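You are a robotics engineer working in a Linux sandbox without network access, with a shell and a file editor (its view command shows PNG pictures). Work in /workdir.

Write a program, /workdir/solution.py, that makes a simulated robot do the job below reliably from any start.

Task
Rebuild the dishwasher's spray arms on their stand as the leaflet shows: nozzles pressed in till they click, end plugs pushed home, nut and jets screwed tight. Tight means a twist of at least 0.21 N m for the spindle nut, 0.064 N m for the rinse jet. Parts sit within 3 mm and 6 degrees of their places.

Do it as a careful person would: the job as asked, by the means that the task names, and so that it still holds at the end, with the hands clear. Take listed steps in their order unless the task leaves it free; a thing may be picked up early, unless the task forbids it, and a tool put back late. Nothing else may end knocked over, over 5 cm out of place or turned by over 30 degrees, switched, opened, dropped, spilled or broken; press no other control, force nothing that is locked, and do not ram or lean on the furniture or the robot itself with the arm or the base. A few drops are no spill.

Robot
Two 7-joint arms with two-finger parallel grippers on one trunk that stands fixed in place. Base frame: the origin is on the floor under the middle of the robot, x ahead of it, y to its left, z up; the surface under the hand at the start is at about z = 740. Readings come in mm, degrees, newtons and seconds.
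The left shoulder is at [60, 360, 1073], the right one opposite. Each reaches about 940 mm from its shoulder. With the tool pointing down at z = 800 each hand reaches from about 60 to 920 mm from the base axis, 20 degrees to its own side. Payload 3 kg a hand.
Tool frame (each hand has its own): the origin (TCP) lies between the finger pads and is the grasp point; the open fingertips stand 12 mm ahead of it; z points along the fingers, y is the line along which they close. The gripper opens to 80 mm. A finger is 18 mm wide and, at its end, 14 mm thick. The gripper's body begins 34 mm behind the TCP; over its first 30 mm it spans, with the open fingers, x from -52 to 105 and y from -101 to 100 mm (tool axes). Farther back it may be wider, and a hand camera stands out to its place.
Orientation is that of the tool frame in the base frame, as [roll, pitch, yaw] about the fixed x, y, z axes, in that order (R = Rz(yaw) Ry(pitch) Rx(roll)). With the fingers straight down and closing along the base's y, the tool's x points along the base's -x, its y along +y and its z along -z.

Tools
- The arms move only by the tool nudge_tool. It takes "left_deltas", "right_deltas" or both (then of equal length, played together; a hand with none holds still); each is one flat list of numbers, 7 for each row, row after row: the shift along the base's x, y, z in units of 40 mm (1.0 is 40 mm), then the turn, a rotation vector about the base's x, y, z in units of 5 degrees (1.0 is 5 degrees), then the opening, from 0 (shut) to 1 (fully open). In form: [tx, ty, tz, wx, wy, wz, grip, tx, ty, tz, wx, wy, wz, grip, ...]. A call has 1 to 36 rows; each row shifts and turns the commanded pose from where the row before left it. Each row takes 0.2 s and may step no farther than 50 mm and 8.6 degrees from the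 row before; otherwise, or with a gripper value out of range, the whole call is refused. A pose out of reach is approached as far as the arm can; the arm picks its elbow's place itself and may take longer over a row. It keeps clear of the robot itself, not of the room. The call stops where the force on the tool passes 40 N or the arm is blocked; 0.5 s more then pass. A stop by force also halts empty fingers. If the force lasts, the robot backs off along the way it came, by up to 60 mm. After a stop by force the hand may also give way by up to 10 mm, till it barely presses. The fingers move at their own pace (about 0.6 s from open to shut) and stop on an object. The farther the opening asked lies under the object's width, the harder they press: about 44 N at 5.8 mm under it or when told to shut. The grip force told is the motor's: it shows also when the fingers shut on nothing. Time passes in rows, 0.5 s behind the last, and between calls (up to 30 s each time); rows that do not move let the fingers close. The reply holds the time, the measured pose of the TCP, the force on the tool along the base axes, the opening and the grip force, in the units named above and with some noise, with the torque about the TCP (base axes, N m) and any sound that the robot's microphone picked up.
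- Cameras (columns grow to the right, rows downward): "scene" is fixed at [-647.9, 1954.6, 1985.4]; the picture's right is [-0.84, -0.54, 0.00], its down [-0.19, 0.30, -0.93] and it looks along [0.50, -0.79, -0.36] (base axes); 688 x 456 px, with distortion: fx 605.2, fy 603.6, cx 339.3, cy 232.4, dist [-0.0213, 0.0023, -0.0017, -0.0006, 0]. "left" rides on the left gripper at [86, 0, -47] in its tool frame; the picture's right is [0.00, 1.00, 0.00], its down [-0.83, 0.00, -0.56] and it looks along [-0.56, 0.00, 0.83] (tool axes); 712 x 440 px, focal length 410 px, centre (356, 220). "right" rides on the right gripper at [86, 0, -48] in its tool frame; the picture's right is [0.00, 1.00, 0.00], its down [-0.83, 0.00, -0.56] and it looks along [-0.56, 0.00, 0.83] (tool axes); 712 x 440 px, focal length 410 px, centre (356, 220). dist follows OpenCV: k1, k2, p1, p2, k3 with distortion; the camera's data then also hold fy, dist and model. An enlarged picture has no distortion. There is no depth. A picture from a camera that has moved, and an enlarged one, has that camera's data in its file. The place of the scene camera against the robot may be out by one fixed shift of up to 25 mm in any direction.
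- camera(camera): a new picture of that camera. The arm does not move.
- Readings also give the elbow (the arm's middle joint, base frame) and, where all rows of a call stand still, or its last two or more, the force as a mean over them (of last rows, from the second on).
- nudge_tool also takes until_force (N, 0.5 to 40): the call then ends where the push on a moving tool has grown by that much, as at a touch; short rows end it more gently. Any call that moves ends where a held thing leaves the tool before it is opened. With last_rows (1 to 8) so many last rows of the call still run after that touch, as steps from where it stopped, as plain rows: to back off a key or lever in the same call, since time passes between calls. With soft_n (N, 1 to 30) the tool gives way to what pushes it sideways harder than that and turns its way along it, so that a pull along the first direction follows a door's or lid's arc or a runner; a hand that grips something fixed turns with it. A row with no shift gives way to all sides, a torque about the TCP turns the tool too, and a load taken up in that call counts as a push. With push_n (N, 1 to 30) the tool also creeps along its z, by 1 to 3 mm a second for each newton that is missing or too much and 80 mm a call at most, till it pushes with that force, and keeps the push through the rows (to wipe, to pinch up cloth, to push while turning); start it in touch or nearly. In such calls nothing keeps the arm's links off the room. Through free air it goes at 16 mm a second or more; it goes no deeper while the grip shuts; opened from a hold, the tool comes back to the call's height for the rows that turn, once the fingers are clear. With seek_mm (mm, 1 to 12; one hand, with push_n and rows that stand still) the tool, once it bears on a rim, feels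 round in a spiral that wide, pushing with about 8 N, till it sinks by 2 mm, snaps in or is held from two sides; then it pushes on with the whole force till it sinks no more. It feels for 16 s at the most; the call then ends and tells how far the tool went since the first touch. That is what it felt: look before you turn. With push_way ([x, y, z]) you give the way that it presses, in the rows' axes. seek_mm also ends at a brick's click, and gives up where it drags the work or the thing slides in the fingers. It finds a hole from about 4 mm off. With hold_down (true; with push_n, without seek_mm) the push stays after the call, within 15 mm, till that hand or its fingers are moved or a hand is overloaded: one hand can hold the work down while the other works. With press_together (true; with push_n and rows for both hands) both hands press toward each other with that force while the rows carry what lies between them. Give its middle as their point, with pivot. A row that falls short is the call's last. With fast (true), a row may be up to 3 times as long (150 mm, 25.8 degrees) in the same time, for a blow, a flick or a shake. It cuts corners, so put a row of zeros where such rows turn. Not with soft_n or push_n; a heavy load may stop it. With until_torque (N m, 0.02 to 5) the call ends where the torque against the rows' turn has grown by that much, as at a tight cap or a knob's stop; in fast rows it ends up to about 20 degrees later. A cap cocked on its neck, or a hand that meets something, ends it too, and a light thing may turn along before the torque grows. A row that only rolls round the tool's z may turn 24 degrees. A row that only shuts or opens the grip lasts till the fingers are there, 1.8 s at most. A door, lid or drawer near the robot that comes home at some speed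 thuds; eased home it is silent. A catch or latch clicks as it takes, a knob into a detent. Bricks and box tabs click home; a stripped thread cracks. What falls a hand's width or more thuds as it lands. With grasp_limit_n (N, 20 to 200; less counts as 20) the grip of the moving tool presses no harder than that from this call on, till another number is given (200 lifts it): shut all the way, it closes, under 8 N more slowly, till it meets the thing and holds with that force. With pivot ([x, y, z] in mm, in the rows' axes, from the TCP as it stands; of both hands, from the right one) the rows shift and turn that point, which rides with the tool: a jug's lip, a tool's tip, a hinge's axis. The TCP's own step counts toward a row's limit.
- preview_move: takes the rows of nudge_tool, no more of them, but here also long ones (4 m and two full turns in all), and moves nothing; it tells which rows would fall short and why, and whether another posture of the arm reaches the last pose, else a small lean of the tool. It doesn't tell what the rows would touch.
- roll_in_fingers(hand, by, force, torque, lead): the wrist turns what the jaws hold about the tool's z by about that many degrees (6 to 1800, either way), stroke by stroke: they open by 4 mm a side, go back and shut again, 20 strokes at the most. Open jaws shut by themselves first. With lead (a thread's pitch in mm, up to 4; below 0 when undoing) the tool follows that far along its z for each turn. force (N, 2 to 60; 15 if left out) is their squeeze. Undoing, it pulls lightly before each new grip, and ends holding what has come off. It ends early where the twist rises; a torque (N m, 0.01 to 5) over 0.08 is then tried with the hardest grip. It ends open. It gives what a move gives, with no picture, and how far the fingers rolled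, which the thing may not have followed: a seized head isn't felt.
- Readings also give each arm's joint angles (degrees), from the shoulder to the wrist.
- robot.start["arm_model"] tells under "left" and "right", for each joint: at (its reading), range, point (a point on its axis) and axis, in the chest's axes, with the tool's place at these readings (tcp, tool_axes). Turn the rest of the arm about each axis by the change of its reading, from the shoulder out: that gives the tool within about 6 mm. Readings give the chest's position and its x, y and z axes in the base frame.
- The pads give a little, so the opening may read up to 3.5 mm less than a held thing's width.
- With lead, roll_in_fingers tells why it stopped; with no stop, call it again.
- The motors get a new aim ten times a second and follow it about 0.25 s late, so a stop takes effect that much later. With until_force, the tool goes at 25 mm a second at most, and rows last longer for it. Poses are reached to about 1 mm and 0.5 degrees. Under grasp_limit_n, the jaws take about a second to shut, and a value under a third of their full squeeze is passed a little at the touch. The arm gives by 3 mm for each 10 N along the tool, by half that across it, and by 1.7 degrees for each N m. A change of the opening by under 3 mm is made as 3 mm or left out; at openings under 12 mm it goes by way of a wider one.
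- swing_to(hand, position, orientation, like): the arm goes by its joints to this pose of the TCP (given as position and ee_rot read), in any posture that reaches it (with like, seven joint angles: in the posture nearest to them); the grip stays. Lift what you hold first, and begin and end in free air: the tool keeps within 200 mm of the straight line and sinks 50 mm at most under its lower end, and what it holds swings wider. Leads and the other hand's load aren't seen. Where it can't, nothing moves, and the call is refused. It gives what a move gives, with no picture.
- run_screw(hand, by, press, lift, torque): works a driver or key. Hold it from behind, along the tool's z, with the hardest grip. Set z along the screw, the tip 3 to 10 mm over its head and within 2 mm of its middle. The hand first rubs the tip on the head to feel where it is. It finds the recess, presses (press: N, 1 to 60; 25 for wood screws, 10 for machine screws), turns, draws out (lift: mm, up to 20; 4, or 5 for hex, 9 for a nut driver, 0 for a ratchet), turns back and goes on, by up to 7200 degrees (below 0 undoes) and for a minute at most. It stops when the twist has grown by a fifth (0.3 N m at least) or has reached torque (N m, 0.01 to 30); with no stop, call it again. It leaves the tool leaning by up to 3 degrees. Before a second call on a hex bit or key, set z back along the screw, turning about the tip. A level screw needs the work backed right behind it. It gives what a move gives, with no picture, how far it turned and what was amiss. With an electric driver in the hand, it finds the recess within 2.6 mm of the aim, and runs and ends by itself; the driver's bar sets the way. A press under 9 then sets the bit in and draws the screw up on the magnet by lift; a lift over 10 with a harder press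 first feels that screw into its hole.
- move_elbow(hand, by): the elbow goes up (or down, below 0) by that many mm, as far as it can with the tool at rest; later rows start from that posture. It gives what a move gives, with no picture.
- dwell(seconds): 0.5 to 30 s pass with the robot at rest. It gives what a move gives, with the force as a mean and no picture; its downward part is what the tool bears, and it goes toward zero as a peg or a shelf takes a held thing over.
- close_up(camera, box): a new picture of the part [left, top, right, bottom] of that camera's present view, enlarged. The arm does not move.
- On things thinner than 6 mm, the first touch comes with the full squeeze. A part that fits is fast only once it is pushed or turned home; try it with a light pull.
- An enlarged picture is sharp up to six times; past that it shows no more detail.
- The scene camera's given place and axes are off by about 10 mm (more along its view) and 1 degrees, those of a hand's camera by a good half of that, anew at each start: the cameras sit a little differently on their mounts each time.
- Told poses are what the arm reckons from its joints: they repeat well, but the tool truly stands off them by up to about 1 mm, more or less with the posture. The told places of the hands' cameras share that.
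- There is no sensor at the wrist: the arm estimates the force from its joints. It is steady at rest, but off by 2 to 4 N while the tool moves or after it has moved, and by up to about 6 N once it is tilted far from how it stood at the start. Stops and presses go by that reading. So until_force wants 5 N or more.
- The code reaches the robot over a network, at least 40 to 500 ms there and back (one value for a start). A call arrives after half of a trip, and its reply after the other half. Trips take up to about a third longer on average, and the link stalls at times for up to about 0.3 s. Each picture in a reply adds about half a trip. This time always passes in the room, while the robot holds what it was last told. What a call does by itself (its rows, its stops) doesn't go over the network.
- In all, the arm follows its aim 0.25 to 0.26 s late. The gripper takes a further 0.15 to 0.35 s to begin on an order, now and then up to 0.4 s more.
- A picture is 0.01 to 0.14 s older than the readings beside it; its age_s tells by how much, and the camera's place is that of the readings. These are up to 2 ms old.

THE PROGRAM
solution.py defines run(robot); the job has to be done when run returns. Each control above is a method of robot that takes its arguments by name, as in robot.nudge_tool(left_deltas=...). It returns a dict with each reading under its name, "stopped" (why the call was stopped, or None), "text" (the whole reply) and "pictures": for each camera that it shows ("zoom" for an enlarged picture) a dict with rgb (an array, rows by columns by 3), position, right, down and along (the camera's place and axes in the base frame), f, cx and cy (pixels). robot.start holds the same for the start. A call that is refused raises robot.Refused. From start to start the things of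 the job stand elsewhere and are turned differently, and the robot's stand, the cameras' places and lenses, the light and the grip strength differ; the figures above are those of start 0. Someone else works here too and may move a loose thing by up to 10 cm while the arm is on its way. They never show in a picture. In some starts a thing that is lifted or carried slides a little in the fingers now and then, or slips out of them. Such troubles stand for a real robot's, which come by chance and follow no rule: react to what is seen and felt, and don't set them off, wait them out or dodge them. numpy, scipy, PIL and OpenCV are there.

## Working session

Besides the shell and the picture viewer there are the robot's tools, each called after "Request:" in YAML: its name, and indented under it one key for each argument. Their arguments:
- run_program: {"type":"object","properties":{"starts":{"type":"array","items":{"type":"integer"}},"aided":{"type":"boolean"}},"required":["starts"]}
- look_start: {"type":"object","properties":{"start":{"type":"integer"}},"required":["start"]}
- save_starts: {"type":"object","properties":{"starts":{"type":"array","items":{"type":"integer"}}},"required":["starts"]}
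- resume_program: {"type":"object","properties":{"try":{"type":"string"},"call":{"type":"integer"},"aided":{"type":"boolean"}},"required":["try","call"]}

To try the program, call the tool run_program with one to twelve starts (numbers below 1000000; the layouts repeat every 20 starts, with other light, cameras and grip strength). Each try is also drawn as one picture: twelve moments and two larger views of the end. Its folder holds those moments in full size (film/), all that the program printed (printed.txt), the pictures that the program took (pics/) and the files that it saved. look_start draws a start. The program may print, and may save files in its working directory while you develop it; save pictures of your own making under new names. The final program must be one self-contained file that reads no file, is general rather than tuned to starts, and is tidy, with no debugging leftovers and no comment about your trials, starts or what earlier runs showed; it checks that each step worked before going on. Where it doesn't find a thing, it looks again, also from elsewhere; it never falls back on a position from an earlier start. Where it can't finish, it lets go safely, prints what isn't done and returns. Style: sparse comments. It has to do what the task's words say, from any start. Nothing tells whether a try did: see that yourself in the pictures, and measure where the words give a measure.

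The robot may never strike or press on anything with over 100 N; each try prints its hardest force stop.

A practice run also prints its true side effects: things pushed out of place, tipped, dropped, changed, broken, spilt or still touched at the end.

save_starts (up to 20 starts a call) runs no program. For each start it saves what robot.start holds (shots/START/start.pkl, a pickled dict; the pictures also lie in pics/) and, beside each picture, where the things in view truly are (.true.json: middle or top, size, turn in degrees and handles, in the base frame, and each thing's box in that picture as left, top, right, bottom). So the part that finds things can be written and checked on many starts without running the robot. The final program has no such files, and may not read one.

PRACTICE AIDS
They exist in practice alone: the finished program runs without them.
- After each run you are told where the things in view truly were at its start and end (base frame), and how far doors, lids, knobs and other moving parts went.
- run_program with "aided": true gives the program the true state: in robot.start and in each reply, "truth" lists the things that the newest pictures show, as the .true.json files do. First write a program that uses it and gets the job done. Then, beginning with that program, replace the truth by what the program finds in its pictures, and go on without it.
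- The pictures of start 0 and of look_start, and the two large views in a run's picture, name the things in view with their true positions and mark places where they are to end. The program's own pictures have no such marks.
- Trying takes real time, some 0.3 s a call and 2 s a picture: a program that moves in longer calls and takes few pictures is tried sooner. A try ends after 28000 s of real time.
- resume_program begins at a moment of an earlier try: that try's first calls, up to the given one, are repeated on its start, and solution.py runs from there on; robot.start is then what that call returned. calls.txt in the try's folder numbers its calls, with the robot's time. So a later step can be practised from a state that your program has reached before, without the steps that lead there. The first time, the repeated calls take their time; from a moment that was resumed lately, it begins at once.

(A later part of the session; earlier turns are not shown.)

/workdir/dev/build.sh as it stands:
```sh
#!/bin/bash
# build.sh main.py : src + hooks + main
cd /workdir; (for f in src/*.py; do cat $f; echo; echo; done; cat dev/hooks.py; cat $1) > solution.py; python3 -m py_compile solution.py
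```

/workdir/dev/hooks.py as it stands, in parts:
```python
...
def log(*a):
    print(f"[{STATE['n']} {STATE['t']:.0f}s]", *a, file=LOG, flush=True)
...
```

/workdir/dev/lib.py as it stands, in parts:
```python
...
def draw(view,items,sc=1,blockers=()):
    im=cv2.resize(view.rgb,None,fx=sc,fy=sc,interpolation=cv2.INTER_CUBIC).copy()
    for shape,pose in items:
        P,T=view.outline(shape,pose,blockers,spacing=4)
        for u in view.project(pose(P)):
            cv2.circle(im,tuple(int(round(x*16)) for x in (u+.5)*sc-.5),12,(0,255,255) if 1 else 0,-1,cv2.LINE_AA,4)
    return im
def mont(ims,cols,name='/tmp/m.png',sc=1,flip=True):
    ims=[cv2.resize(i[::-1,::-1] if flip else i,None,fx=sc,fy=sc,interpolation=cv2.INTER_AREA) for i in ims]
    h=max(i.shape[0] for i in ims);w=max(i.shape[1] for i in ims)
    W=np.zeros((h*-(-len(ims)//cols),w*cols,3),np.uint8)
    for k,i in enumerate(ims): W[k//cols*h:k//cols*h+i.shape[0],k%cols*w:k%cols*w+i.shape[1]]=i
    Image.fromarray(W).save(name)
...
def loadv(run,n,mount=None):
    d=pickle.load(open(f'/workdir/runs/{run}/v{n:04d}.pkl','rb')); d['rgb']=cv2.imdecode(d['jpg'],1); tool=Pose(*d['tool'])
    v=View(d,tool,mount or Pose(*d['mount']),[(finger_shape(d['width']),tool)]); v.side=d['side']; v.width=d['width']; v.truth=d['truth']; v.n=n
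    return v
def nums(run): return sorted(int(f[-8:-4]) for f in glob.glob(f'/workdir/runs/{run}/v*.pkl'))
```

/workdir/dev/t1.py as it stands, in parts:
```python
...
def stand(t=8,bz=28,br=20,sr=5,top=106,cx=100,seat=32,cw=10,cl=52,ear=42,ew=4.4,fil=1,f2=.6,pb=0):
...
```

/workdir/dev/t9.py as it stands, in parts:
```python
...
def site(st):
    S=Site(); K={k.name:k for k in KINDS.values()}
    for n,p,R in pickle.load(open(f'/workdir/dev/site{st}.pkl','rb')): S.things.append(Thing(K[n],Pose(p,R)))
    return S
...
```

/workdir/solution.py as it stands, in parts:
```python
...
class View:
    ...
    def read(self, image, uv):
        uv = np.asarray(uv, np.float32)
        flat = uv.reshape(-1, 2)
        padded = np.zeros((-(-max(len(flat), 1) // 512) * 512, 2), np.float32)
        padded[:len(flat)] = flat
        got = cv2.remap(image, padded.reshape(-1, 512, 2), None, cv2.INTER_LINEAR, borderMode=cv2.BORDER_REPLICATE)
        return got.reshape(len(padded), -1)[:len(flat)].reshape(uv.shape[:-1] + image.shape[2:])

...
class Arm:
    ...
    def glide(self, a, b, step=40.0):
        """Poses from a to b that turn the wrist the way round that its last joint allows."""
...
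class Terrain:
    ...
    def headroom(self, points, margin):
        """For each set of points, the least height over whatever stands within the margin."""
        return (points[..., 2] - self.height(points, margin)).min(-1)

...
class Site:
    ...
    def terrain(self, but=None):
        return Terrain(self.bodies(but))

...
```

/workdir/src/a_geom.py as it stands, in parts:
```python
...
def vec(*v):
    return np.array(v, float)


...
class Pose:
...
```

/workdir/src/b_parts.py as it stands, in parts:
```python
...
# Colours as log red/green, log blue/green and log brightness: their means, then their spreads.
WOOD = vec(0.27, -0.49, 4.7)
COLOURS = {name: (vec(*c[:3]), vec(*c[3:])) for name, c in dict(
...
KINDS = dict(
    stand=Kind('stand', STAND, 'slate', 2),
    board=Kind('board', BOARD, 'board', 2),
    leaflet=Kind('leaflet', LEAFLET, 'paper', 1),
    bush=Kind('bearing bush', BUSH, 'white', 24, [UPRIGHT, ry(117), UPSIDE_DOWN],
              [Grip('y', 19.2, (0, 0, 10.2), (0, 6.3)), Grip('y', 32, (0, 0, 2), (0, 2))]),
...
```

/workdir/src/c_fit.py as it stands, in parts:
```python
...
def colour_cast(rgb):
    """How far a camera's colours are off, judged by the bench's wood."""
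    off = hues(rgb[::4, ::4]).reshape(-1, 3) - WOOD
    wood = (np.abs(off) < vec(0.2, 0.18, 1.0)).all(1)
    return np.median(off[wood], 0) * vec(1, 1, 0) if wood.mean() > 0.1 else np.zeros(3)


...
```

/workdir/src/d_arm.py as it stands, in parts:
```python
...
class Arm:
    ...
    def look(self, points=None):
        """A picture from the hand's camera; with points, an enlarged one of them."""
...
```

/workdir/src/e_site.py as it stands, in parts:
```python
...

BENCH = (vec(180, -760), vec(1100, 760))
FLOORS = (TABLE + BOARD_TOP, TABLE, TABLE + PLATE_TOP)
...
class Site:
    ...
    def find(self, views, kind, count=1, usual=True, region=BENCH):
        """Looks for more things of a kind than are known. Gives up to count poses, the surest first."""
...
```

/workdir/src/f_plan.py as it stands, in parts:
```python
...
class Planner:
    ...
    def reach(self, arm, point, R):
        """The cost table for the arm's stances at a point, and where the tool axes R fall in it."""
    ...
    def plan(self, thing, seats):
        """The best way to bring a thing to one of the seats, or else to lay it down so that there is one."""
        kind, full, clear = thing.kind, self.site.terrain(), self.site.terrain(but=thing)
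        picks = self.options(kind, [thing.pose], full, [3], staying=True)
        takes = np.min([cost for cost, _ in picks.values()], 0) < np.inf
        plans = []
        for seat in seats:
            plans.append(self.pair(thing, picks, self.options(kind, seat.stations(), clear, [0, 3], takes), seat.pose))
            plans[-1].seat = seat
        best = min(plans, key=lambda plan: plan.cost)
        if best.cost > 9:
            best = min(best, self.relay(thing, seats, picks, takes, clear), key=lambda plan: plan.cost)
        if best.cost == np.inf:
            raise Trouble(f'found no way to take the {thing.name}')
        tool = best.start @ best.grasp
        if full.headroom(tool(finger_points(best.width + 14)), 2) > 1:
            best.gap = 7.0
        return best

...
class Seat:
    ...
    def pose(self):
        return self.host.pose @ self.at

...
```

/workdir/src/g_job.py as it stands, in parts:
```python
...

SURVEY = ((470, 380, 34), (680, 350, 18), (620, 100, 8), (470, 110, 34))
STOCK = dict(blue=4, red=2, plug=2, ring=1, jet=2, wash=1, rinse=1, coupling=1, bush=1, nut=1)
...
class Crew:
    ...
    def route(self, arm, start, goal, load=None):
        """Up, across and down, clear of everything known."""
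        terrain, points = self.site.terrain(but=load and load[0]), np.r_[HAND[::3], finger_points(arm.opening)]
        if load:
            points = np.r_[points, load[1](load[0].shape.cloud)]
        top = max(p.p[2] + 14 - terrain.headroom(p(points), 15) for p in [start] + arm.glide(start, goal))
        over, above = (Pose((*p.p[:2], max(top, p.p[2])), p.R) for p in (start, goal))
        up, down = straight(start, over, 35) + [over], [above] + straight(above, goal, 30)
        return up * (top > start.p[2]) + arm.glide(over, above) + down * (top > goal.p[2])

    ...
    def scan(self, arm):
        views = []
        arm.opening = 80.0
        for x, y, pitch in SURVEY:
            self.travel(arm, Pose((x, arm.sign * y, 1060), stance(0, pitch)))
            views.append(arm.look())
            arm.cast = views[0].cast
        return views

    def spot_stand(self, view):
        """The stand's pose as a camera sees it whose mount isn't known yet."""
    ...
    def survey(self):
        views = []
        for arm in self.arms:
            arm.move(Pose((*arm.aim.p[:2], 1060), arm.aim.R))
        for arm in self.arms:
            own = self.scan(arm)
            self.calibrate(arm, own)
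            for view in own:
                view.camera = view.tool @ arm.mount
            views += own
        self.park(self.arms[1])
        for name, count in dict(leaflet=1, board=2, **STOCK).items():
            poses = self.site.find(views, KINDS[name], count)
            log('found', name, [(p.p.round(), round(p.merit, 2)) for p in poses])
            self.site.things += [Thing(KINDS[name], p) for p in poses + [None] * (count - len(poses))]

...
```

Request:
run_program:
  starts: [0,3,7,14]
  aided: true

```text
start 0: the program ran to its end; ended at 3 s after 2 calls; force stops 0; side effects: none; picture: runs/007_start0/film.png
truly, at the start (base frame, mm): spray arm stand middle [547.0, -85.0, 793.0], turned -95.0 degrees; bearing bush middle [470.0, -304.0, 769.0], turned -97.0 degrees; steel wash arm middle [595.0, 325.0, 774.0], turned 0.0 degrees; steel rinse arm middle [569.0, -449.0, 768.0], turned -97.0 degrees; thrust ring middle [534.0, -312.0, 764.0], turned -97.0 degrees; arm end plug middle [655.0, 211.0, 775.0], turned -94.0 degrees; arm end plug middle [723.0, 211.0, 775.0], turned -94.0 degrees; spindle nut middle [617.0, -381.0, 768.0], turned -97.0 degrees; blue wash nozzle middle [426.0, 216.0, 748.0], turned 171.0 degrees; blue wash nozzle middle [595.0, 195.0, 763.0], turned -90.0 degrees; red wash nozzle middle [661.0, 383.0, 748.0], turned 127.0 degrees; rinse jet middle [703.0, -331.0, 765.0], turned -97.0 degrees; rinse jet middle [696.0, -391.0, 765.0], turned -97.0 degrees; grey nozzle board middle [595.0, 250.0, 750.0], turned -90.0 degrees; grey draining board middle [577.0, -372.0, 750.0], turned -97.0 degrees; spray arm leaflet middle [874.0, -144.0, 873.0], turned -89.0 degrees
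truly, at the end (base frame, mm): spray arm stand middle [547.0, -85.0, 793.0], turned -95.0 degrees; bearing bush middle [470.0, -304.0, 769.0], turned -97.0 degrees; steel wash arm middle [595.0, 325.0, 774.0], turned 0.0 degrees; steel rinse arm middle [569.0, -449.0, 768.0], turned -97.0 degrees; thrust ring middle [534.0, -312.0, 764.0], turned -97.0 degrees; arm end plug middle [655.0, 211.0, 775.0], turned -94.0 degrees; arm end plug middle [723.0, 211.0, 775.0], turned -94.0 degrees; spindle nut middle [617.0, -381.0, 768.0], turned -97.0 degrees; blue wash nozzle middle [426.0, 216.0, 748.0], turned 171.0 degrees; blue wash nozzle middle [595.0, 195.0, 763.0], turned -90.0 degrees; red wash nozzle middle [661.0, 383.0, 748.0], turned 127.0 degrees; rinse jet middle [703.0, -331.0, 765.0], turned -97.0 degrees; rinse jet middle [696.0, -391.0, 765.0], turned -97.0 degrees; grey nozzle board middle [595.0, 250.0, 750.0], turned -90.0 degrees; grey draining board middle [577.0, -372.0, 750.0], turned -97.0 degrees; spray arm leaflet middle [874.0, -144.0, 873.0], turned -89.0 degrees

start 3: the program ran to its end; ended at 3 s after 2 calls; force stops 0; side effects: none; picture: runs/007_start3/film.png
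truly, at the start (base frame, mm): spray arm stand middle [484.0, 77.0, 793.0], turned 81.0 degrees; bearing bush middle [418.0, -165.0, 769.0], turned -99.0 degrees; steel wash arm middle [530.0, 418.0, 774.0], turned 1.0 degrees; square coupling middle [412.0, -232.0, 775.0], turned -99.0 degrees; steel rinse arm middle [510.0, -315.0, 768.0], turned -99.0 degrees; thrust ring middle [482.0, -176.0, 764.0], turned -99.0 degrees; arm end plug middle [591.0, 305.0, 775.0], turned -93.0 degrees; arm end plug middle [659.0, 306.0, 775.0], turned -93.0 degrees; spindle nut middle [562.0, -250.0, 768.0], turned -99.0 degrees; blue wash nozzle middle [421.0, 347.0, 763.0], turned -89.0 degrees; blue wash nozzle middle [518.0, 477.0, 748.0], turned -22.0 degrees; blue wash nozzle middle [476.0, 288.0, 763.0], turned -89.0 degrees; blue wash nozzle middle [531.0, 288.0, 763.0], turned -89.0 degrees; red wash nozzle middle [421.0, 287.0, 763.0], turned -89.0 degrees; red wash nozzle middle [362.0, 345.0, 748.0], turned -132.0 degrees; rinse jet middle [650.0, -204.0, 765.0], turned -99.0 degrees
truly, at the end (base frame, mm): spray arm stand middle [484.0, 77.0, 793.0], turned 81.0 degrees; bearing bush middle [418.0, -165.0, 769.0], turned -99.0 degrees; steel wash arm middle [530.0, 418.0, 774.0], turned 1.0 degrees; square coupling middle [412.0, -232.0, 775.0], turned -99.0 degrees; steel rinse arm middle [510.0, -315.0, 768.0], turned -99.0 degrees; thrust ring middle [482.0, -176.0, 764.0], turned -99.0 degrees; arm end plug middle [591.0, 305.0, 775.0], turned -93.0 degrees; arm end plug middle [659.0, 306.0, 775.0], turned -93.0 degrees; spindle nut middle [562.0, -250.0, 768.0], turned -99.0 degrees; blue wash nozzle middle [421.0, 347.0, 763.0], turned -89.0 degrees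; blue wash nozzle middle [518.0, 477.0, 748.0], turned -22.0 degrees; blue wash nozzle middle [476.0, 288.0, 763.0], turned -89.0 degrees; blue wash nozzle middle [531.0, 288.0, 763.0], turned -89.0 degrees; red wash nozzle middle [421.0, 287.0, 763.0], turned -89.0 degrees; red wash nozzle middle [362.0, 345.0, 748.0], turned -132.0 degrees; rinse jet middle [650.0, -204.0, 765.0], turned -99.0 degrees

start 7: the program ran to its end; ended at 3 s after 2 calls; force stops 0; side effects: none; picture: runs/007_start7/film.png
truly, at the start (base frame, mm): spray arm stand middle [582.0, -94.0, 793.0], turned -13.0 degrees; bearing bush middle [498.0, -260.0, 769.0], turned -88.0 degrees; steel wash arm middle [595.0, 375.0, 774.0], turned 0.0 degrees; square coupling middle [506.0, -327.0, 775.0], turned -88.0 degrees; steel rinse arm middle [618.0, -389.0, 768.0], turned -88.0 degrees; thrust ring middle [563.0, -258.0, 764.0], turned -88.0 degrees; arm end plug middle [655.0, 261.0, 775.0], turned -94.0 degrees; arm end plug middle [723.0, 261.0, 775.0], turned -94.0 degrees; spindle nut middle [655.0, -315.0, 768.0], turned -88.0 degrees; blue wash nozzle middle [425.0, 312.0, 748.0], turned -60.0 degrees; blue wash nozzle middle [600.0, 172.0, 748.0], turned 50.0 degrees; blue wash nozzle middle [540.0, 245.0, 763.0], turned -90.0 degrees; blue wash nozzle middle [595.0, 245.0, 763.0], turned -90.0 degrees; red wash nozzle middle [500.0, 176.0, 748.0], turned -70.0 degrees; red wash nozzle middle [595.0, 305.0, 763.0], turned -90.0 degrees; rinse jet middle [733.0, -252.0, 765.0], turned -88.0 degrees
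truly, at the end (base frame, mm): spray arm stand middle [582.0, -94.0, 793.0], turned -13.0 degrees; bearing bush middle [498.0, -260.0, 769.0], turned -88.0 degrees; steel wash arm middle [595.0, 375.0, 774.0], turned 0.0 degrees; square coupling middle [506.0, -327.0, 775.0], turned -88.0 degrees; steel rinse arm middle [618.0, -389.0, 768.0], turned -88.0 degrees; thrust ring middle [563.0, -258.0, 764.0], turned -88.0 degrees; arm end plug middle [655.0, 261.0, 775.0], turned -94.0 degrees; arm end plug middle [723.0, 261.0, 775.0], turned -94.0 degrees; spindle nut middle [655.0, -315.0, 768.0], turned -88.0 degrees; blue wash nozzle middle [425.0, 312.0, 748.0], turned -60.0 degrees; blue wash nozzle middle [600.0, 172.0, 748.0], turned 50.0 degrees; blue wash nozzle middle [540.0, 245.0, 763.0], turned -90.0 degrees; blue wash nozzle middle [595.0, 245.0, 763.0], turned -90.0 degrees; red wash nozzle middle [500.0, 176.0, 748.0], turned -70.0 degrees; red wash nozzle middle [595.0, 305.0, 763.0], turned -90.0 degrees; rinse jet middle [733.0, -252.0, 765.0], turned -88.0 degrees

start 14: the program ran to its end; ended at 3 s after 2 calls; force stops 0; side effects: none; picture: runs/007_start14/film.png
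truly, at the start (base frame, mm): spray arm stand middle [638.0, 28.0, 793.0], turned -78.0 degrees; bearing bush middle [523.0, -276.0, 769.0], turned -77.0 degrees; steel wash arm middle [650.0, 401.0, 774.0], turned -5.0 degrees; square coupling middle [544.0, -340.0, 775.0], turned -77.0 degrees; steel rinse arm middle [666.0, -378.0, 768.0], turned -77.0 degrees; thrust ring middle [586.0, -260.0, 764.0], turned -77.0 degrees; arm end plug middle [699.0, 283.0, 775.0], turned -98.0 degrees; arm end plug middle [767.0, 277.0, 775.0], turned -98.0 degrees; spindle nut middle [688.0, -298.0, 768.0], turned -77.0 degrees; blue wash nozzle middle [534.0, 341.0, 763.0], turned -95.0 degrees; blue wash nozzle middle [589.0, 337.0, 763.0], turned -95.0 degrees; blue wash nozzle middle [583.0, 277.0, 763.0], turned -95.0 degrees; blue wash nozzle middle [638.0, 272.0, 763.0], turned -95.0 degrees; red wash nozzle middle [543.0, 213.0, 748.0], turned -46.0 degrees; red wash nozzle middle [644.0, 332.0, 763.0], turned -95.0 degrees; rinse jet middle [752.0, -221.0, 765.0], turned -77.0 degrees
truly, at the end (base frame, mm): spray arm stand middle [638.0, 28.0, 793.0], turned -78.0 degrees; bearing bush middle [523.0, -276.0, 769.0], turned -77.0 degrees; steel wash arm middle [650.0, 401.0, 774.0], turned -5.0 degrees; square coupling middle [544.0, -340.0, 775.0], turned -77.0 degrees; steel rinse arm middle [666.0, -378.0, 768.0], turned -77.0 degrees; thrust ring middle [586.0, -260.0, 764.0], turned -77.0 degrees; arm end plug middle [699.0, 283.0, 775.0], turned -98.0 degrees; arm end plug middle [767.0, 277.0, 775.0], turned -98.0 degrees; spindle nut middle [688.0, -298.0, 768.0], turned -77.0 degrees; blue wash nozzle middle [534.0, 341.0, 763.0], turned -95.0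 degrees; blue wash nozzle middle [589.0, 337.0, 763.0], turned -95.0 degrees; blue wash nozzle middle [583.0, 277.0, 763.0], turned -95.0 degrees; blue wash nozzle middle [638.0, 272.0, 763.0], turned -95.0 degrees; red wash nozzle middle [543.0, 213.0, 748.0], turned -46.0 degrees; red wash nozzle middle [644.0, 332.0, 763.0], turned -95.0 degrees; rinse jet middle [752.0, -221.0, 765.0], turned -77.0 degrees
```

```bash
cd /workdir && tail -12 runs/007_start0/log.txt | cut -c1-250
```

```text
    ~~~~~~~~~~~^^^^^^^^^^^^^^^^^^^^^^^^^^^^^^^^^^^^^^^^^^^^^^^^^^^^^^
  File "solution.py", line 1151, in travel
    self.park(self.arms[arm is self.arms[0]])
    ~~~~~~~~~^^^^^^^^^^^^^^^^^^^^^^^^^^^^^^^^
  File "solution.py", line 1147, in park
    arm.fly(self.route(arm, arm.aim, Pose((*arm.aim.p[:2], max(arm.aim.p[2], 960)), arm.aim.R)), settle=0)
            ~~~~~~~~~~^^^^^^^^^^^^^^^^^^^^^^^^^^^^^^^^^^^^^^^^^^^^^^^^^^^^^^^^^^^^^^^^^^^^^^^^^
  File "solution.py", line 1142, in route
    return up * (top > start.p[2]) + arm.glide(over, above) + down * (top > goal.p[2])
           ~~~^~~~~~~~~~~~~~~~~~~~
TypeError: can't multiply sequence by non-int of type 'numpy.bool'
```

```bash
cd /workdir && python3 - <<'E'
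p='/workdir/src/g_job.py'; s=open(p).read()
s=s.replace("top = max(p.p[2] + 14 - terrain.headroom(p(points), 15) for p in [start] + arm.glide(start, goal))","top = float(max(p.p[2] + 14 - terrain.headroom(p(points), 15) for p in [start] + arm.glide(start, goal)))")
s=s.replace("return up * (top > start.p[2]) + arm.glide(over, above) + down * (top > goal.p[2])","return (up if top > start.p[2] else []) + arm.glide(over, above) + (down if top > goal.p[2] else [])")
open(p,'w').write(s)
p='/workdir/src/f_plan.py'; s=open(p).read()
s=s.replace("if best.cost > 9:","if best.cost > 12:")
open(p,'w').write(s)
E
dev/build.sh dev/m1.py; wc -l src/* dev/hooks.py solution.py; python3 -m pyflakes solution.py 2>&1 | head
```

```text
   220 src/a_geom.py
   163 src/b_parts.py
   288 src/c_fit.py
   143 src/d_arm.py
    98 src/e_site.py
   189 src/f_plan.py
   272 src/g_job.py
    45 dev/hooks.py
  1461 solution.py
  2879 total
python3.13: No module named pyflakes
```

Request:
run_program:
  starts: [14]
  aided: true

```text
start 14: the program ran to its end; ended at 71 s after 40 calls; force stops 0; side effects: none; picture: runs/008_start14/film.png
truly, at the start (base frame, mm): spray arm stand middle [638.0, 28.0, 793.0], turned -78.0 degrees; bearing bush middle [523.0, -276.0, 769.0], turned -77.0 degrees; steel wash arm middle [650.0, 401.0, 774.0], turned -5.0 degrees; square coupling middle [544.0, -340.0, 775.0], turned -77.0 degrees; steel rinse arm middle [666.0, -378.0, 768.0], turned -77.0 degrees; thrust ring middle [586.0, -260.0, 764.0], turned -77.0 degrees; arm end plug middle [699.0, 283.0, 775.0], turned -98.0 degrees; arm end plug middle [767.0, 277.0, 775.0], turned -98.0 degrees; spindle nut middle [688.0, -298.0, 768.0], turned -77.0 degrees;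 blue wash nozzle middle [534.0, 341.0, 763.0], turned -95.0 degrees; blue wash nozzle middle [589.0, 337.0, 763.0], turned -95.0 degrees; blue wash nozzle middle [583.0, 277.0, 763.0], turned -95.0 degrees; blue wash nozzle middle [638.0, 272.0, 763.0], turned -95.0 degrees; red wash nozzle middle [543.0, 213.0, 748.0], turned -46.0 degrees; red wash nozzle middle [644.0, 332.0, 763.0], turned -95.0 degrees; rinse jet middle [752.0, -221.0, 765.0], turned -77.0 degrees
truly, at the end (base frame, mm): spray arm stand middle [638.0, 28.0, 793.0], turned -78.0 degrees; bearing bush middle [523.0, -276.0, 769.0], turned -77.0 degrees; steel wash arm middle [650.0, 401.0, 774.0], turned -5.0 degrees; square coupling middle [544.0, -340.0, 775.0], turned -77.0 degrees; steel rinse arm middle [666.0, -378.0, 768.0], turned -77.0 degrees; thrust ring middle [586.0, -260.0, 764.0], turned -77.0 degrees; arm end plug middle [699.0, 283.0, 775.0], turned -98.0 degrees; arm end plug middle [767.0, 277.0, 775.0], turned -98.0 degrees; spindle nut middle [688.0, -298.0, 768.0], turned -77.0 degrees; blue wash nozzle middle [534.0, 341.0, 763.0], turned -95.0 degrees; blue wash nozzle middle [589.0, 337.0, 763.0], turned -95.0 degrees; blue wash nozzle middle [583.0, 277.0, 763.0], turned -95.0 degrees; blue wash nozzle middle [638.0, 272.0, 763.0], turned -95.0 degrees; red wash nozzle middle [543.0, 213.0, 748.0], turned -46.0 degrees; red wash nozzle middle [644.0, 332.0, 763.0], turned -95.0 degrees; rinse jet middle [752.0, -221.0, 765.0], turned -77.0 degrees
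```

```bash
cd /workdir && cat > dev/lg <<'E'
#!/bin/bash
# lg run [from-call] : log without plain moves
awk -v from=${2:-0} '{n=substr($1,2)+0} /^\[/{on=(n>=from)} on' /workdir/runs/$1/log.txt | grep -v "  \. nudge_tool {'[a-z]*_deltas': [0-9]*} .*[0-9]\]\( head pan.*\)\?$" | grep -v "preview_move.*reach.*every\|^    [~^ ]*$" | sed 's/ head pan, tilt: \[[^]]*\]//; s/np.float64//g; s/array//g' | cut -c1-${W:-260}
E
chmod +x dev/lg; dev/lg 008_start14
```

```text
[20 34s] mount right [-3.43  0.84  2.86 -0.02 -0.06 -0.05] [637.7  28.2 740. ] z[-0. -0.  1.] yaw 102.4 0.497060542541967
[38 66s] mount left [ -0.9   -0.11 -11.15   0.3    0.27  -0.34] [638.6  27.6 740.1] z[0. 0. 1.] yaw 102.5 0.6285873332315801
[40 71s] found leaflet [(([336., 189., 740.]), 0.45)]
[40 71s] found board [(([645., 326., 740.]), 0.8)]
[40 71s] found blue [(([590., 336., 760.]), 0.81), (([585., 276., 760.]), 0.8), (([640., 271., 760.]), 0.78), (([535., 341., 760.]), 0.77)]
[40 71s] found red [(([645., 331., 760.]), 0.8), (([542., 215., 748.]), 0.68)]
[40 71s] found plug [(([700., 282., 760.]), 0.82), (([768., 276., 760.]), 0.82)]
[40 71s] found ring []
[40 71s] found jet []
[40 71s] found wash [(([651., 401., 760.]), 0.77)]
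[40 71s] found rinse [(([498., 336., 760.]), 0.37)]
[40 71s] found coupling []
[40 71s] found bush []
[40 71s] found nut []
[40 71s] Traceback (most recent call last):
  File "solution.py", line 1457, in run
    job.fit_one(seats); dump(job, 'step')
  File "solution.py", line 1368, in fit_one
    thing = max(loose, key=lambda t: abs(t.pose.R[2, 2]))
ValueError: max() iterable argument is empty
```

```bash
cd /workdir && cat > /tmp/a.py <<'E'
exec(open('/workdir/dev/lib.py').read())
run='008_start14'; ns=nums(run); print(ns)
vs=[loadv(run,n) for n in ns]; print([v.cast for v in vs])
mont([v.rgb for v in vs],4,sc=.5)
E
python3 /tmp/a.py
```

```text
[6, 8, 10, 12, 14, 16, 18, 20, 24, 26, 28, 30, 32, 34, 36, 38]
[array([-0.13,  0.09, -0.  ]), array([ 0.01, -0.01,  0.  ]), array([ 0.01, -0.01,  0.  ]), array([-0.03,  0.05,  0.  ]), array([ 0.01, -0.01,  0.  ]), array([ 0.02, -0.01, -0.  ]), array([-0.  ,  0.01,  0.  ]), array([0.01, 0.01, 0.  ]), array([-0.03,  0.03,  0.  ]), array([-0.  , -0.01,  0.  ]), array([-0.01, -0.  , -0.  ]), array([-0.04,  0.05,  0.  ]), array([-0.01,  0.  ,  0.  ]), array([-0.02,  0.02,  0.  ]), array([ 0., -0., -0.]), array([-0.02,  0.02,  0.  ])]
```

View /tmp/m.png

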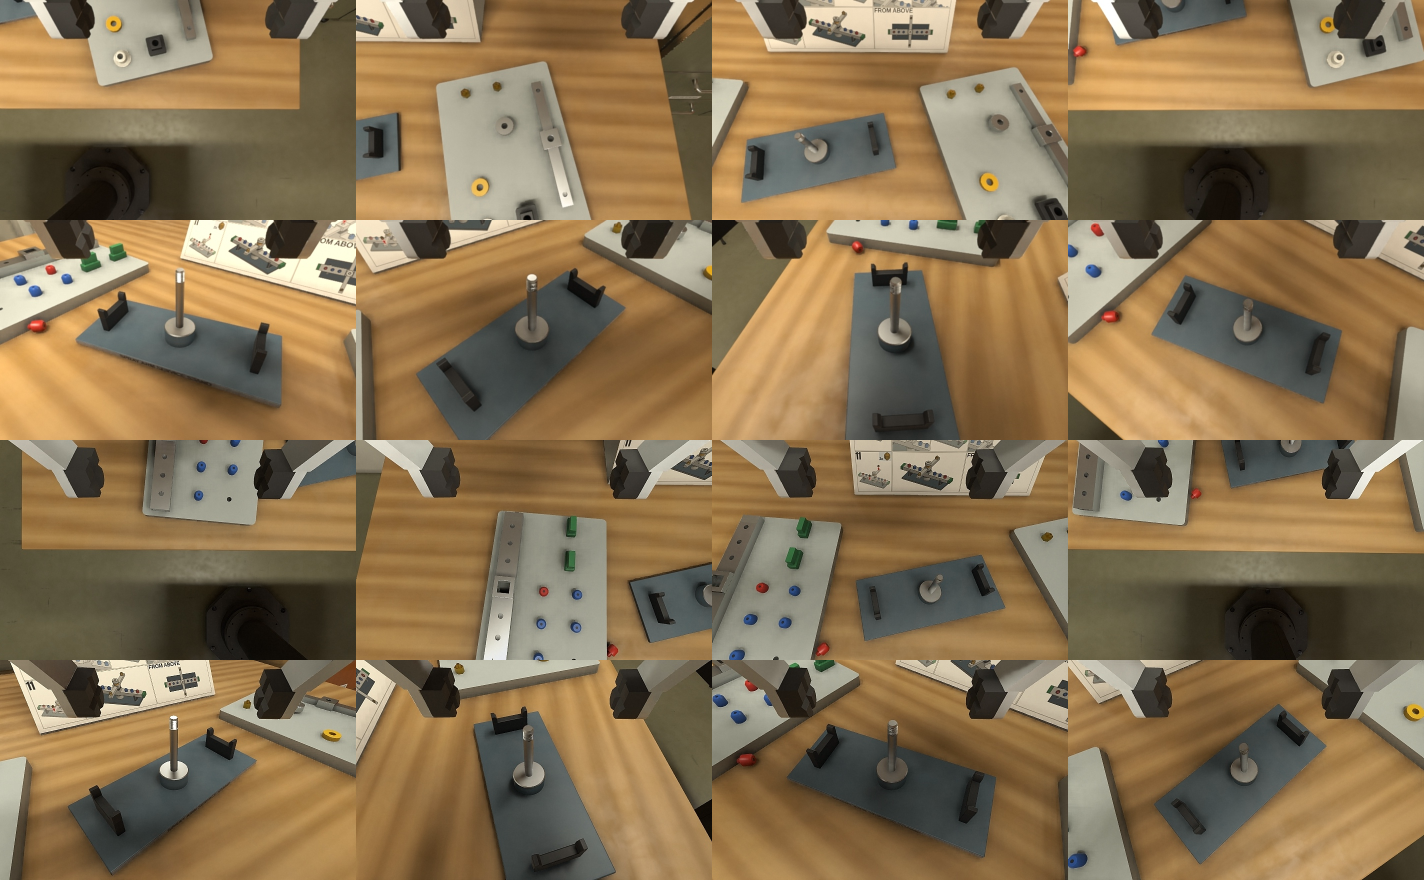

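```bash
cd /workdir && python3 - <<'E'
p='/workdir/src/c_fit.py'; s=open(p).read()
s=s.replace("wood = (np.abs(off) < vec(0.2, 0.18, 1.0)).all(1)","wood = (np.abs(off) < vec(0.13, 0.15, 0.45)).all(1)")
open(p,'w').write(s)
p='/workdir/src/b_parts.py'; s=open(p).read()
s=s.replace("WOOD = vec(0.27, -0.49, 4.7)","WOOD = vec(0.275, -0.495, 4.85)")
open(p,'w').write(s)
p='/workdir/src/g_job.py'; s=open(p).read()
s=s.replace("SURVEY = ((470, 380, 34), (680, 350, 18), (620, 100, 8), (470, 110, 34))","SURVEY = ((510, 380, 31), (660, 350, 18), (620, 100, 8), (510, 110, 29))")
s=s.replace('''            views.append(arm.look())
            arm.cast = views[0].cast
        return views''','''            views.append(arm.look())
        arm.cast = np.median([v.cast for v in views], 0)
        for view in views:
            view.cast = arm.cast
        return views''')
s=s.replace("            poses = self.site.find(views, KINDS[name], count)\n","            region = (BENCH[0] + (self.stand.pose.p[0] - 100, 0) * (name == 'leaflet'), BENCH[1])\n            poses = self.site.find(views, KINDS[name], count, region=region)\n".replace("(self.stand.pose.p[0] - 100, 0) * (name == 'leaflet')","vec(self.stand.pose.p[0], 0) * (name == 'leaflet')"))
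open(p,'w').write(s)
E
sed -i 's/BENCH = (vec(180, -760), vec(1100, 760))/BENCH = (vec(180, -760), vec(1140, 760))/' src/e_site.py
python3 /tmp/a.py; dev/build.sh dev/m1.py
```

```text
[6, 8, 10, 12, 14, 16, 18, 20, 24, 26, 28, 30, 32, 34, 36, 38]
[array([-0.01,  0.01,  0.  ]), array([ 0.01, -0.01, -0.  ]), array([ 0.01, -0.01,  0.  ]), array([-0.01,  0.02,  0.  ]), array([ 0., -0.,  0.]), array([ 0.02, -0.01, -0.  ]), array([-0.01,  0.  ,  0.  ]), array([ 0.  ,  0.01, -0.  ]), array([-0.03,  0.01, -0.  ]), array([-0.01, -0.01, -0.  ]), array([-0.01,  0.  , -0.  ]), array([-0.03,  0.03,  0.  ]), array([-0.02,  0.01, -0.  ]), array([-0.02,  0.01, -0.  ]), array([-0.,  0., -0.]), array([-0.02,  0.02, -0.  ])]
```

Request:
run_program:
  starts: [14]
  aided: true

```text
start 14: the program ran to its end; ended at 168 s after 88 calls; force stops 0; side effects: arm wash is still touched; picture: runs/009_start14/film.png
truly, at the start (base frame, mm): spray arm stand middle [638.0, 28.0, 793.0], turned -78.0 degrees; bearing bush middle [523.0, -276.0, 769.0], turned -77.0 degrees; steel wash arm middle [650.0, 401.0, 774.0], turned -5.0 degrees; square coupling middle [544.0, -340.0, 775.0], turned -77.0 degrees; steel rinse arm middle [666.0, -378.0, 768.0], turned -77.0 degrees; thrust ring middle [586.0, -260.0, 764.0], turned -77.0 degrees; arm end plug middle [699.0, 283.0, 775.0], turned -98.0 degrees; arm end plug middle [767.0, 277.0, 775.0], turned -98.0 degrees; spindle nut middle [688.0, -298.0, 768.0], turned -77.0 degrees; blue wash nozzle middle [534.0, 341.0, 763.0], turned -95.0 degrees; blue wash nozzle middle [589.0, 337.0, 763.0], turned -95.0 degrees; blue wash nozzle middle [583.0, 277.0, 763.0], turned -95.0 degrees; blue wash nozzle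 middle [638.0, 272.0, 763.0], turned -95.0 degrees; red wash nozzle middle [543.0, 213.0, 748.0], turned -46.0 degrees; red wash nozzle middle [644.0, 332.0, 763.0], turned -95.0 degrees; rinse jet middle [752.0, -221.0, 765.0], turned -77.0 degrees
truly, at the end (base frame, mm): spray arm stand middle [638.0, 28.0, 793.0], turned -78.0 degrees; bearing bush middle [638.0, 28.0, 779.0], turned -109.0 degrees; steel wash arm middle [636.0, 28.0, 889.0], turned -78.0 degrees; square coupling middle [544.0, -340.0, 775.0], turned -77.0 degrees; steel rinse arm middle [666.0, -378.0, 768.0], turned -77.0 degrees; thrust ring middle [586.0, -260.0, 764.0], turned -77.0 degrees; arm end plug middle [699.0, 283.0, 775.0], turned 157.0 degrees; arm end plug middle [767.0, 277.0, 775.0], turned 157.0 degrees; spindle nut middle [688.0, -298.0, 768.0], turned -77.0 degrees; blue wash nozzle middle [534.0, 341.0, 763.0], turned -95.0 degrees; blue wash nozzle middle [589.0, 337.0, 763.0], turned -95.0 degrees; blue wash nozzle middle [583.0, 277.0, 763.0], turned -95.0 degrees; blue wash nozzle middle [638.0, 272.0, 763.0], turned -95.0 degrees; red wash nozzle middle [543.0, 213.0, 748.0], turned -46.0 degrees; red wash nozzle middle [644.0, 332.0, 763.0], turned -95.0 degrees; rinse jet middle [752.0, -221.0, 765.0], turned -77.0 degrees
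```

```bash
cd /workdir && W=330 dev/lg 009_start14
```

```text
[20 32s] mount right [-3.27  0.76  2.93  0.   -0.12 -0.01] [638.   28.1 740. ] z[-0. -0.  1.] yaw 102.4 0.5003251080677747
[38 64s] mount left [ -0.93   0.02 -11.16   0.29   0.28  -0.26] [638.7  27.6 740.1] z[0. 0. 1.] yaw 102.5 0.6979358462424549
[40 69s] found leaflet [(([980., -25., 740.]), 0.84)]
[40 69s] found board [(([ 649., -302.,  740.]), 0.77), (([644., 326., 740.]), 0.77)]
[40 69s] found blue [(([535., 341., 760.]), 0.8), (([585., 276., 760.]), 0.79), (([590., 336., 760.]), 0.79), (([640., 271., 760.]), 0.79)]
[40 69s] found red [(([645., 331., 760.]), 0.8), (([542., 215., 748.]), 0.69)]
[40 69s] found plug [(([768., 276., 760.]), 0.83), (([701., 282., 760.]), 0.81)]
[40 69s] found ring [(([ 587., -260.,  760.]), 0.8)]
[40 69s] found jet [(([ 753., -221.,  760.]), 0.59), (([ 766., -278.,  760.]), 0.56)]
[40 69s] found wash [(([651., 401., 760.]), 0.74)]
[40 69s] found rinse [(([ 667., -378.,  760.]), 0.7)]
[40 69s] found coupling [(([ 544., -339.,  760.]), 0.79)]
[40 69s] found bush [(([ 523., -275.,  760.]), 0.69)]
[40 69s] found nut [(([ 688., -297.,  760.]), 0.72)]
[40 69s] plan bearing bush right 4.6 final [ 523.45 -275.36  760.  ] [-0. 38.] [638.69  27.67 770.12] [-33.  38.] [ 4.56  0.   20.25] 19.2 7.0
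[41 69s]   . preview_move {'right_deltas': 10} every row is in reach
[42 69s]   . preview_move {'right_deltas': 26} every row is in reach
[44 103s] sight 44 board [-0.87 -0.21  0.    0.    0.   -0.02] 0.88
[44 103s] sight 44 thrust ring [0. 0. 0. 0. 0. 0.] 0.0
[44 103s] sight 44 square coupling [-0.44 -0.39  0.    0.    0.    0.63] 0.69
[44 103s] sight 44 bearing bush [-0.23 -0.44 -0.02  0.    0.    0.  ] 0.63
[45 103s] sight 45 bearing bush [-0.02 -0.09  0.01  0.    0.    0.  ] 0.72
[50 111s]   . nudge_tool {'right_deltas': 6, 'until_force': 9} [527.5, -275.7, 780.5] [-179.8, -37.3, 179.8] F[0.3, 0.0, 1.1] T[0.07, -0.06, 0.13] w32.8 g0.0 q[14, 37, -6, 111, 9, 70, 2]
[53 115s] grip bearing bush 17.6 19.2 [-0.06  0.1   0.35  0.24  0.4  -0.08]
[54 115s] load 54 bearing bush [ 0.3  -0.15 -0.3   0.09 -0.56  0.07] 0.76 17.6
[57 120s] load 57 bearing bush [ 0.28 -0.13 -0.28  0.08 -0.49  0.06] 0.77 17.6
[58 120s] sight 58 stand [-0.73  0.56  0.01  0.    0.   -0.02] 0.78
[59 120s] mouth 59 stand [ 0.02 -0.33  0.01  0.    0.    0.  ] 0.51
[62 126s] over [-0.06  0.23  0.02 -0.15 -0.03 -0.03] [-0.9 -2.3  0.7]
[64 128s]   . nudge_tool {'right_deltas': 7, 'until_force': 7} [641.1, 25.7, 863.6] [-179.8, -37.3, 147.3] F[-1.0, -2.1, 0.8] T[0.31, -0.23, -0.32] w17.6 g44.2 q[25, 54, 1, 66, 31, 82, 48]
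[64 128s] in False [-0.56  0.13 72.82 -0.21 -0.11 -0.03] [-1.  -2.1  0.8]
[65 135s]   . nudge_tool {'right_deltas': 31, 'until_force': 8} [642.1, 25.9, 790.9] [-179.9, -37.5, 147.4] F[-1.5, -0.3, 4.4] T[0.23, -0.27, -0.05] w17.2 g44.2 q[25, 62, 1, 63, 31, 78, 45]
[65 135s] down False [ 0.44  0.33  0.12 -0.03  0.01  0.01] [-1.5 -0.3  4.4]
[66 135s] TRUTH [('spray arm stand', [638.0, 28.0, 793.0], -78.0, 0), ('bearing bush', [638.0, 28.0, 779.0], -109.0, 0)]
[68 138s] plan wash arm left 0.9 final [650.82 400.86 759.94] [-5. -0.] [637.98  27.9  774.15] [-78.  -0.] [35.5   0.   15.25] 36 7.0
[71 145s]   . preview_move {'left_deltas': 11} every row is in reach
[72 145s]   . preview_move {'left_deltas': 29} every row is in reach
[74 149s] sight 74 board [-0.43  0.75 -0.01  0.    0.    0.05] 0.87
[74 149s] sight 74 red nozzle [-0.1   1.12 -0.02  0.    0.    0.  ] 0.62
[74 149s] sight 74 wash arm [-0.1   0.78 -0.05  0.    0.    0.06] 0.7
[79 156s]   . nudge_tool {'left_deltas': 6, 'until_force': 9} [686.1, 398.6, 775.7] [-180.0, 0.2, 175.0] F[-0.2, 1.2, 1.2] T[-0.16, 0.07, -0.02] w50.0 g0.0 q[4, 40, -8, 108, 9, 32, -15]
[83 162s] grip wash arm 36.0 36 [ 0.41 -0.35  0.06 -0.12 -0.19 -0.01]
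[84 162s] load 84 wash arm [-0.74 -0.38  0.94 -0.03 -0.14  0.08] 0.76 36.0
[87 168s] load 87 wash arm [-0.58 -0.39  0.77 -0.03 -0.1   0.06] 0.73 36.0
[88 168s] sight 88 stand [0. 0. 0. 0. 0. 0.] 0.0
[88 168s] Traceback (most recent call last):
  File "solution.py", line 1460, in run
    job.fit_one(seats); dump(job, 'step')
  File "solution.py", line 1375, in fit_one
    self.insert(thing, plan)
  File "solution.py", line 1355, in insert
    self.aim_at(arm, seat)
  File "solution.py", line 1336, in aim_at
    raise Trouble('the stand is not where it was')
<run_path>.Trouble: the stand is not where it was
```

```bash
cd /workdir && cat > dev/vw.py <<'E'
exec(open('/workdir/dev/lib.py').read())
run=sys.argv[1]; cols=int(sys.argv[2]); sc=float(sys.argv[3]); ns=nums(run)
sel=[]
for a in sys.argv[4:]:
    if '-' in a: lo,hi=map(int,a.split('-')); sel+=[n for n in ns if lo<=n<=hi]
    else: sel.append(int(a))
try: D=pickle.load(open(f'/workdir/runs/{run}/draw.pkl','rb'))
except Exception: D=[]
K={k.name:k for k in KINDS.values()}; ims=[]
for n in sel:
    v=loadv(run,n); im=draw(v,[(K[d[1]].shape,Pose(d[2],d[3])) for d in D if d[0]==n and not os.environ.get('RAW')])[::-1,::-1].copy()
    cv2.putText(im,str(n),(8,425),0,1.1,(255,255,0),2); ims.append(im)
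mont(ims,cols,sc=sc,flip=False)
E
python3 dev/vw.py 009_start14 4 .6 44-88
```

```text
(no output)
```

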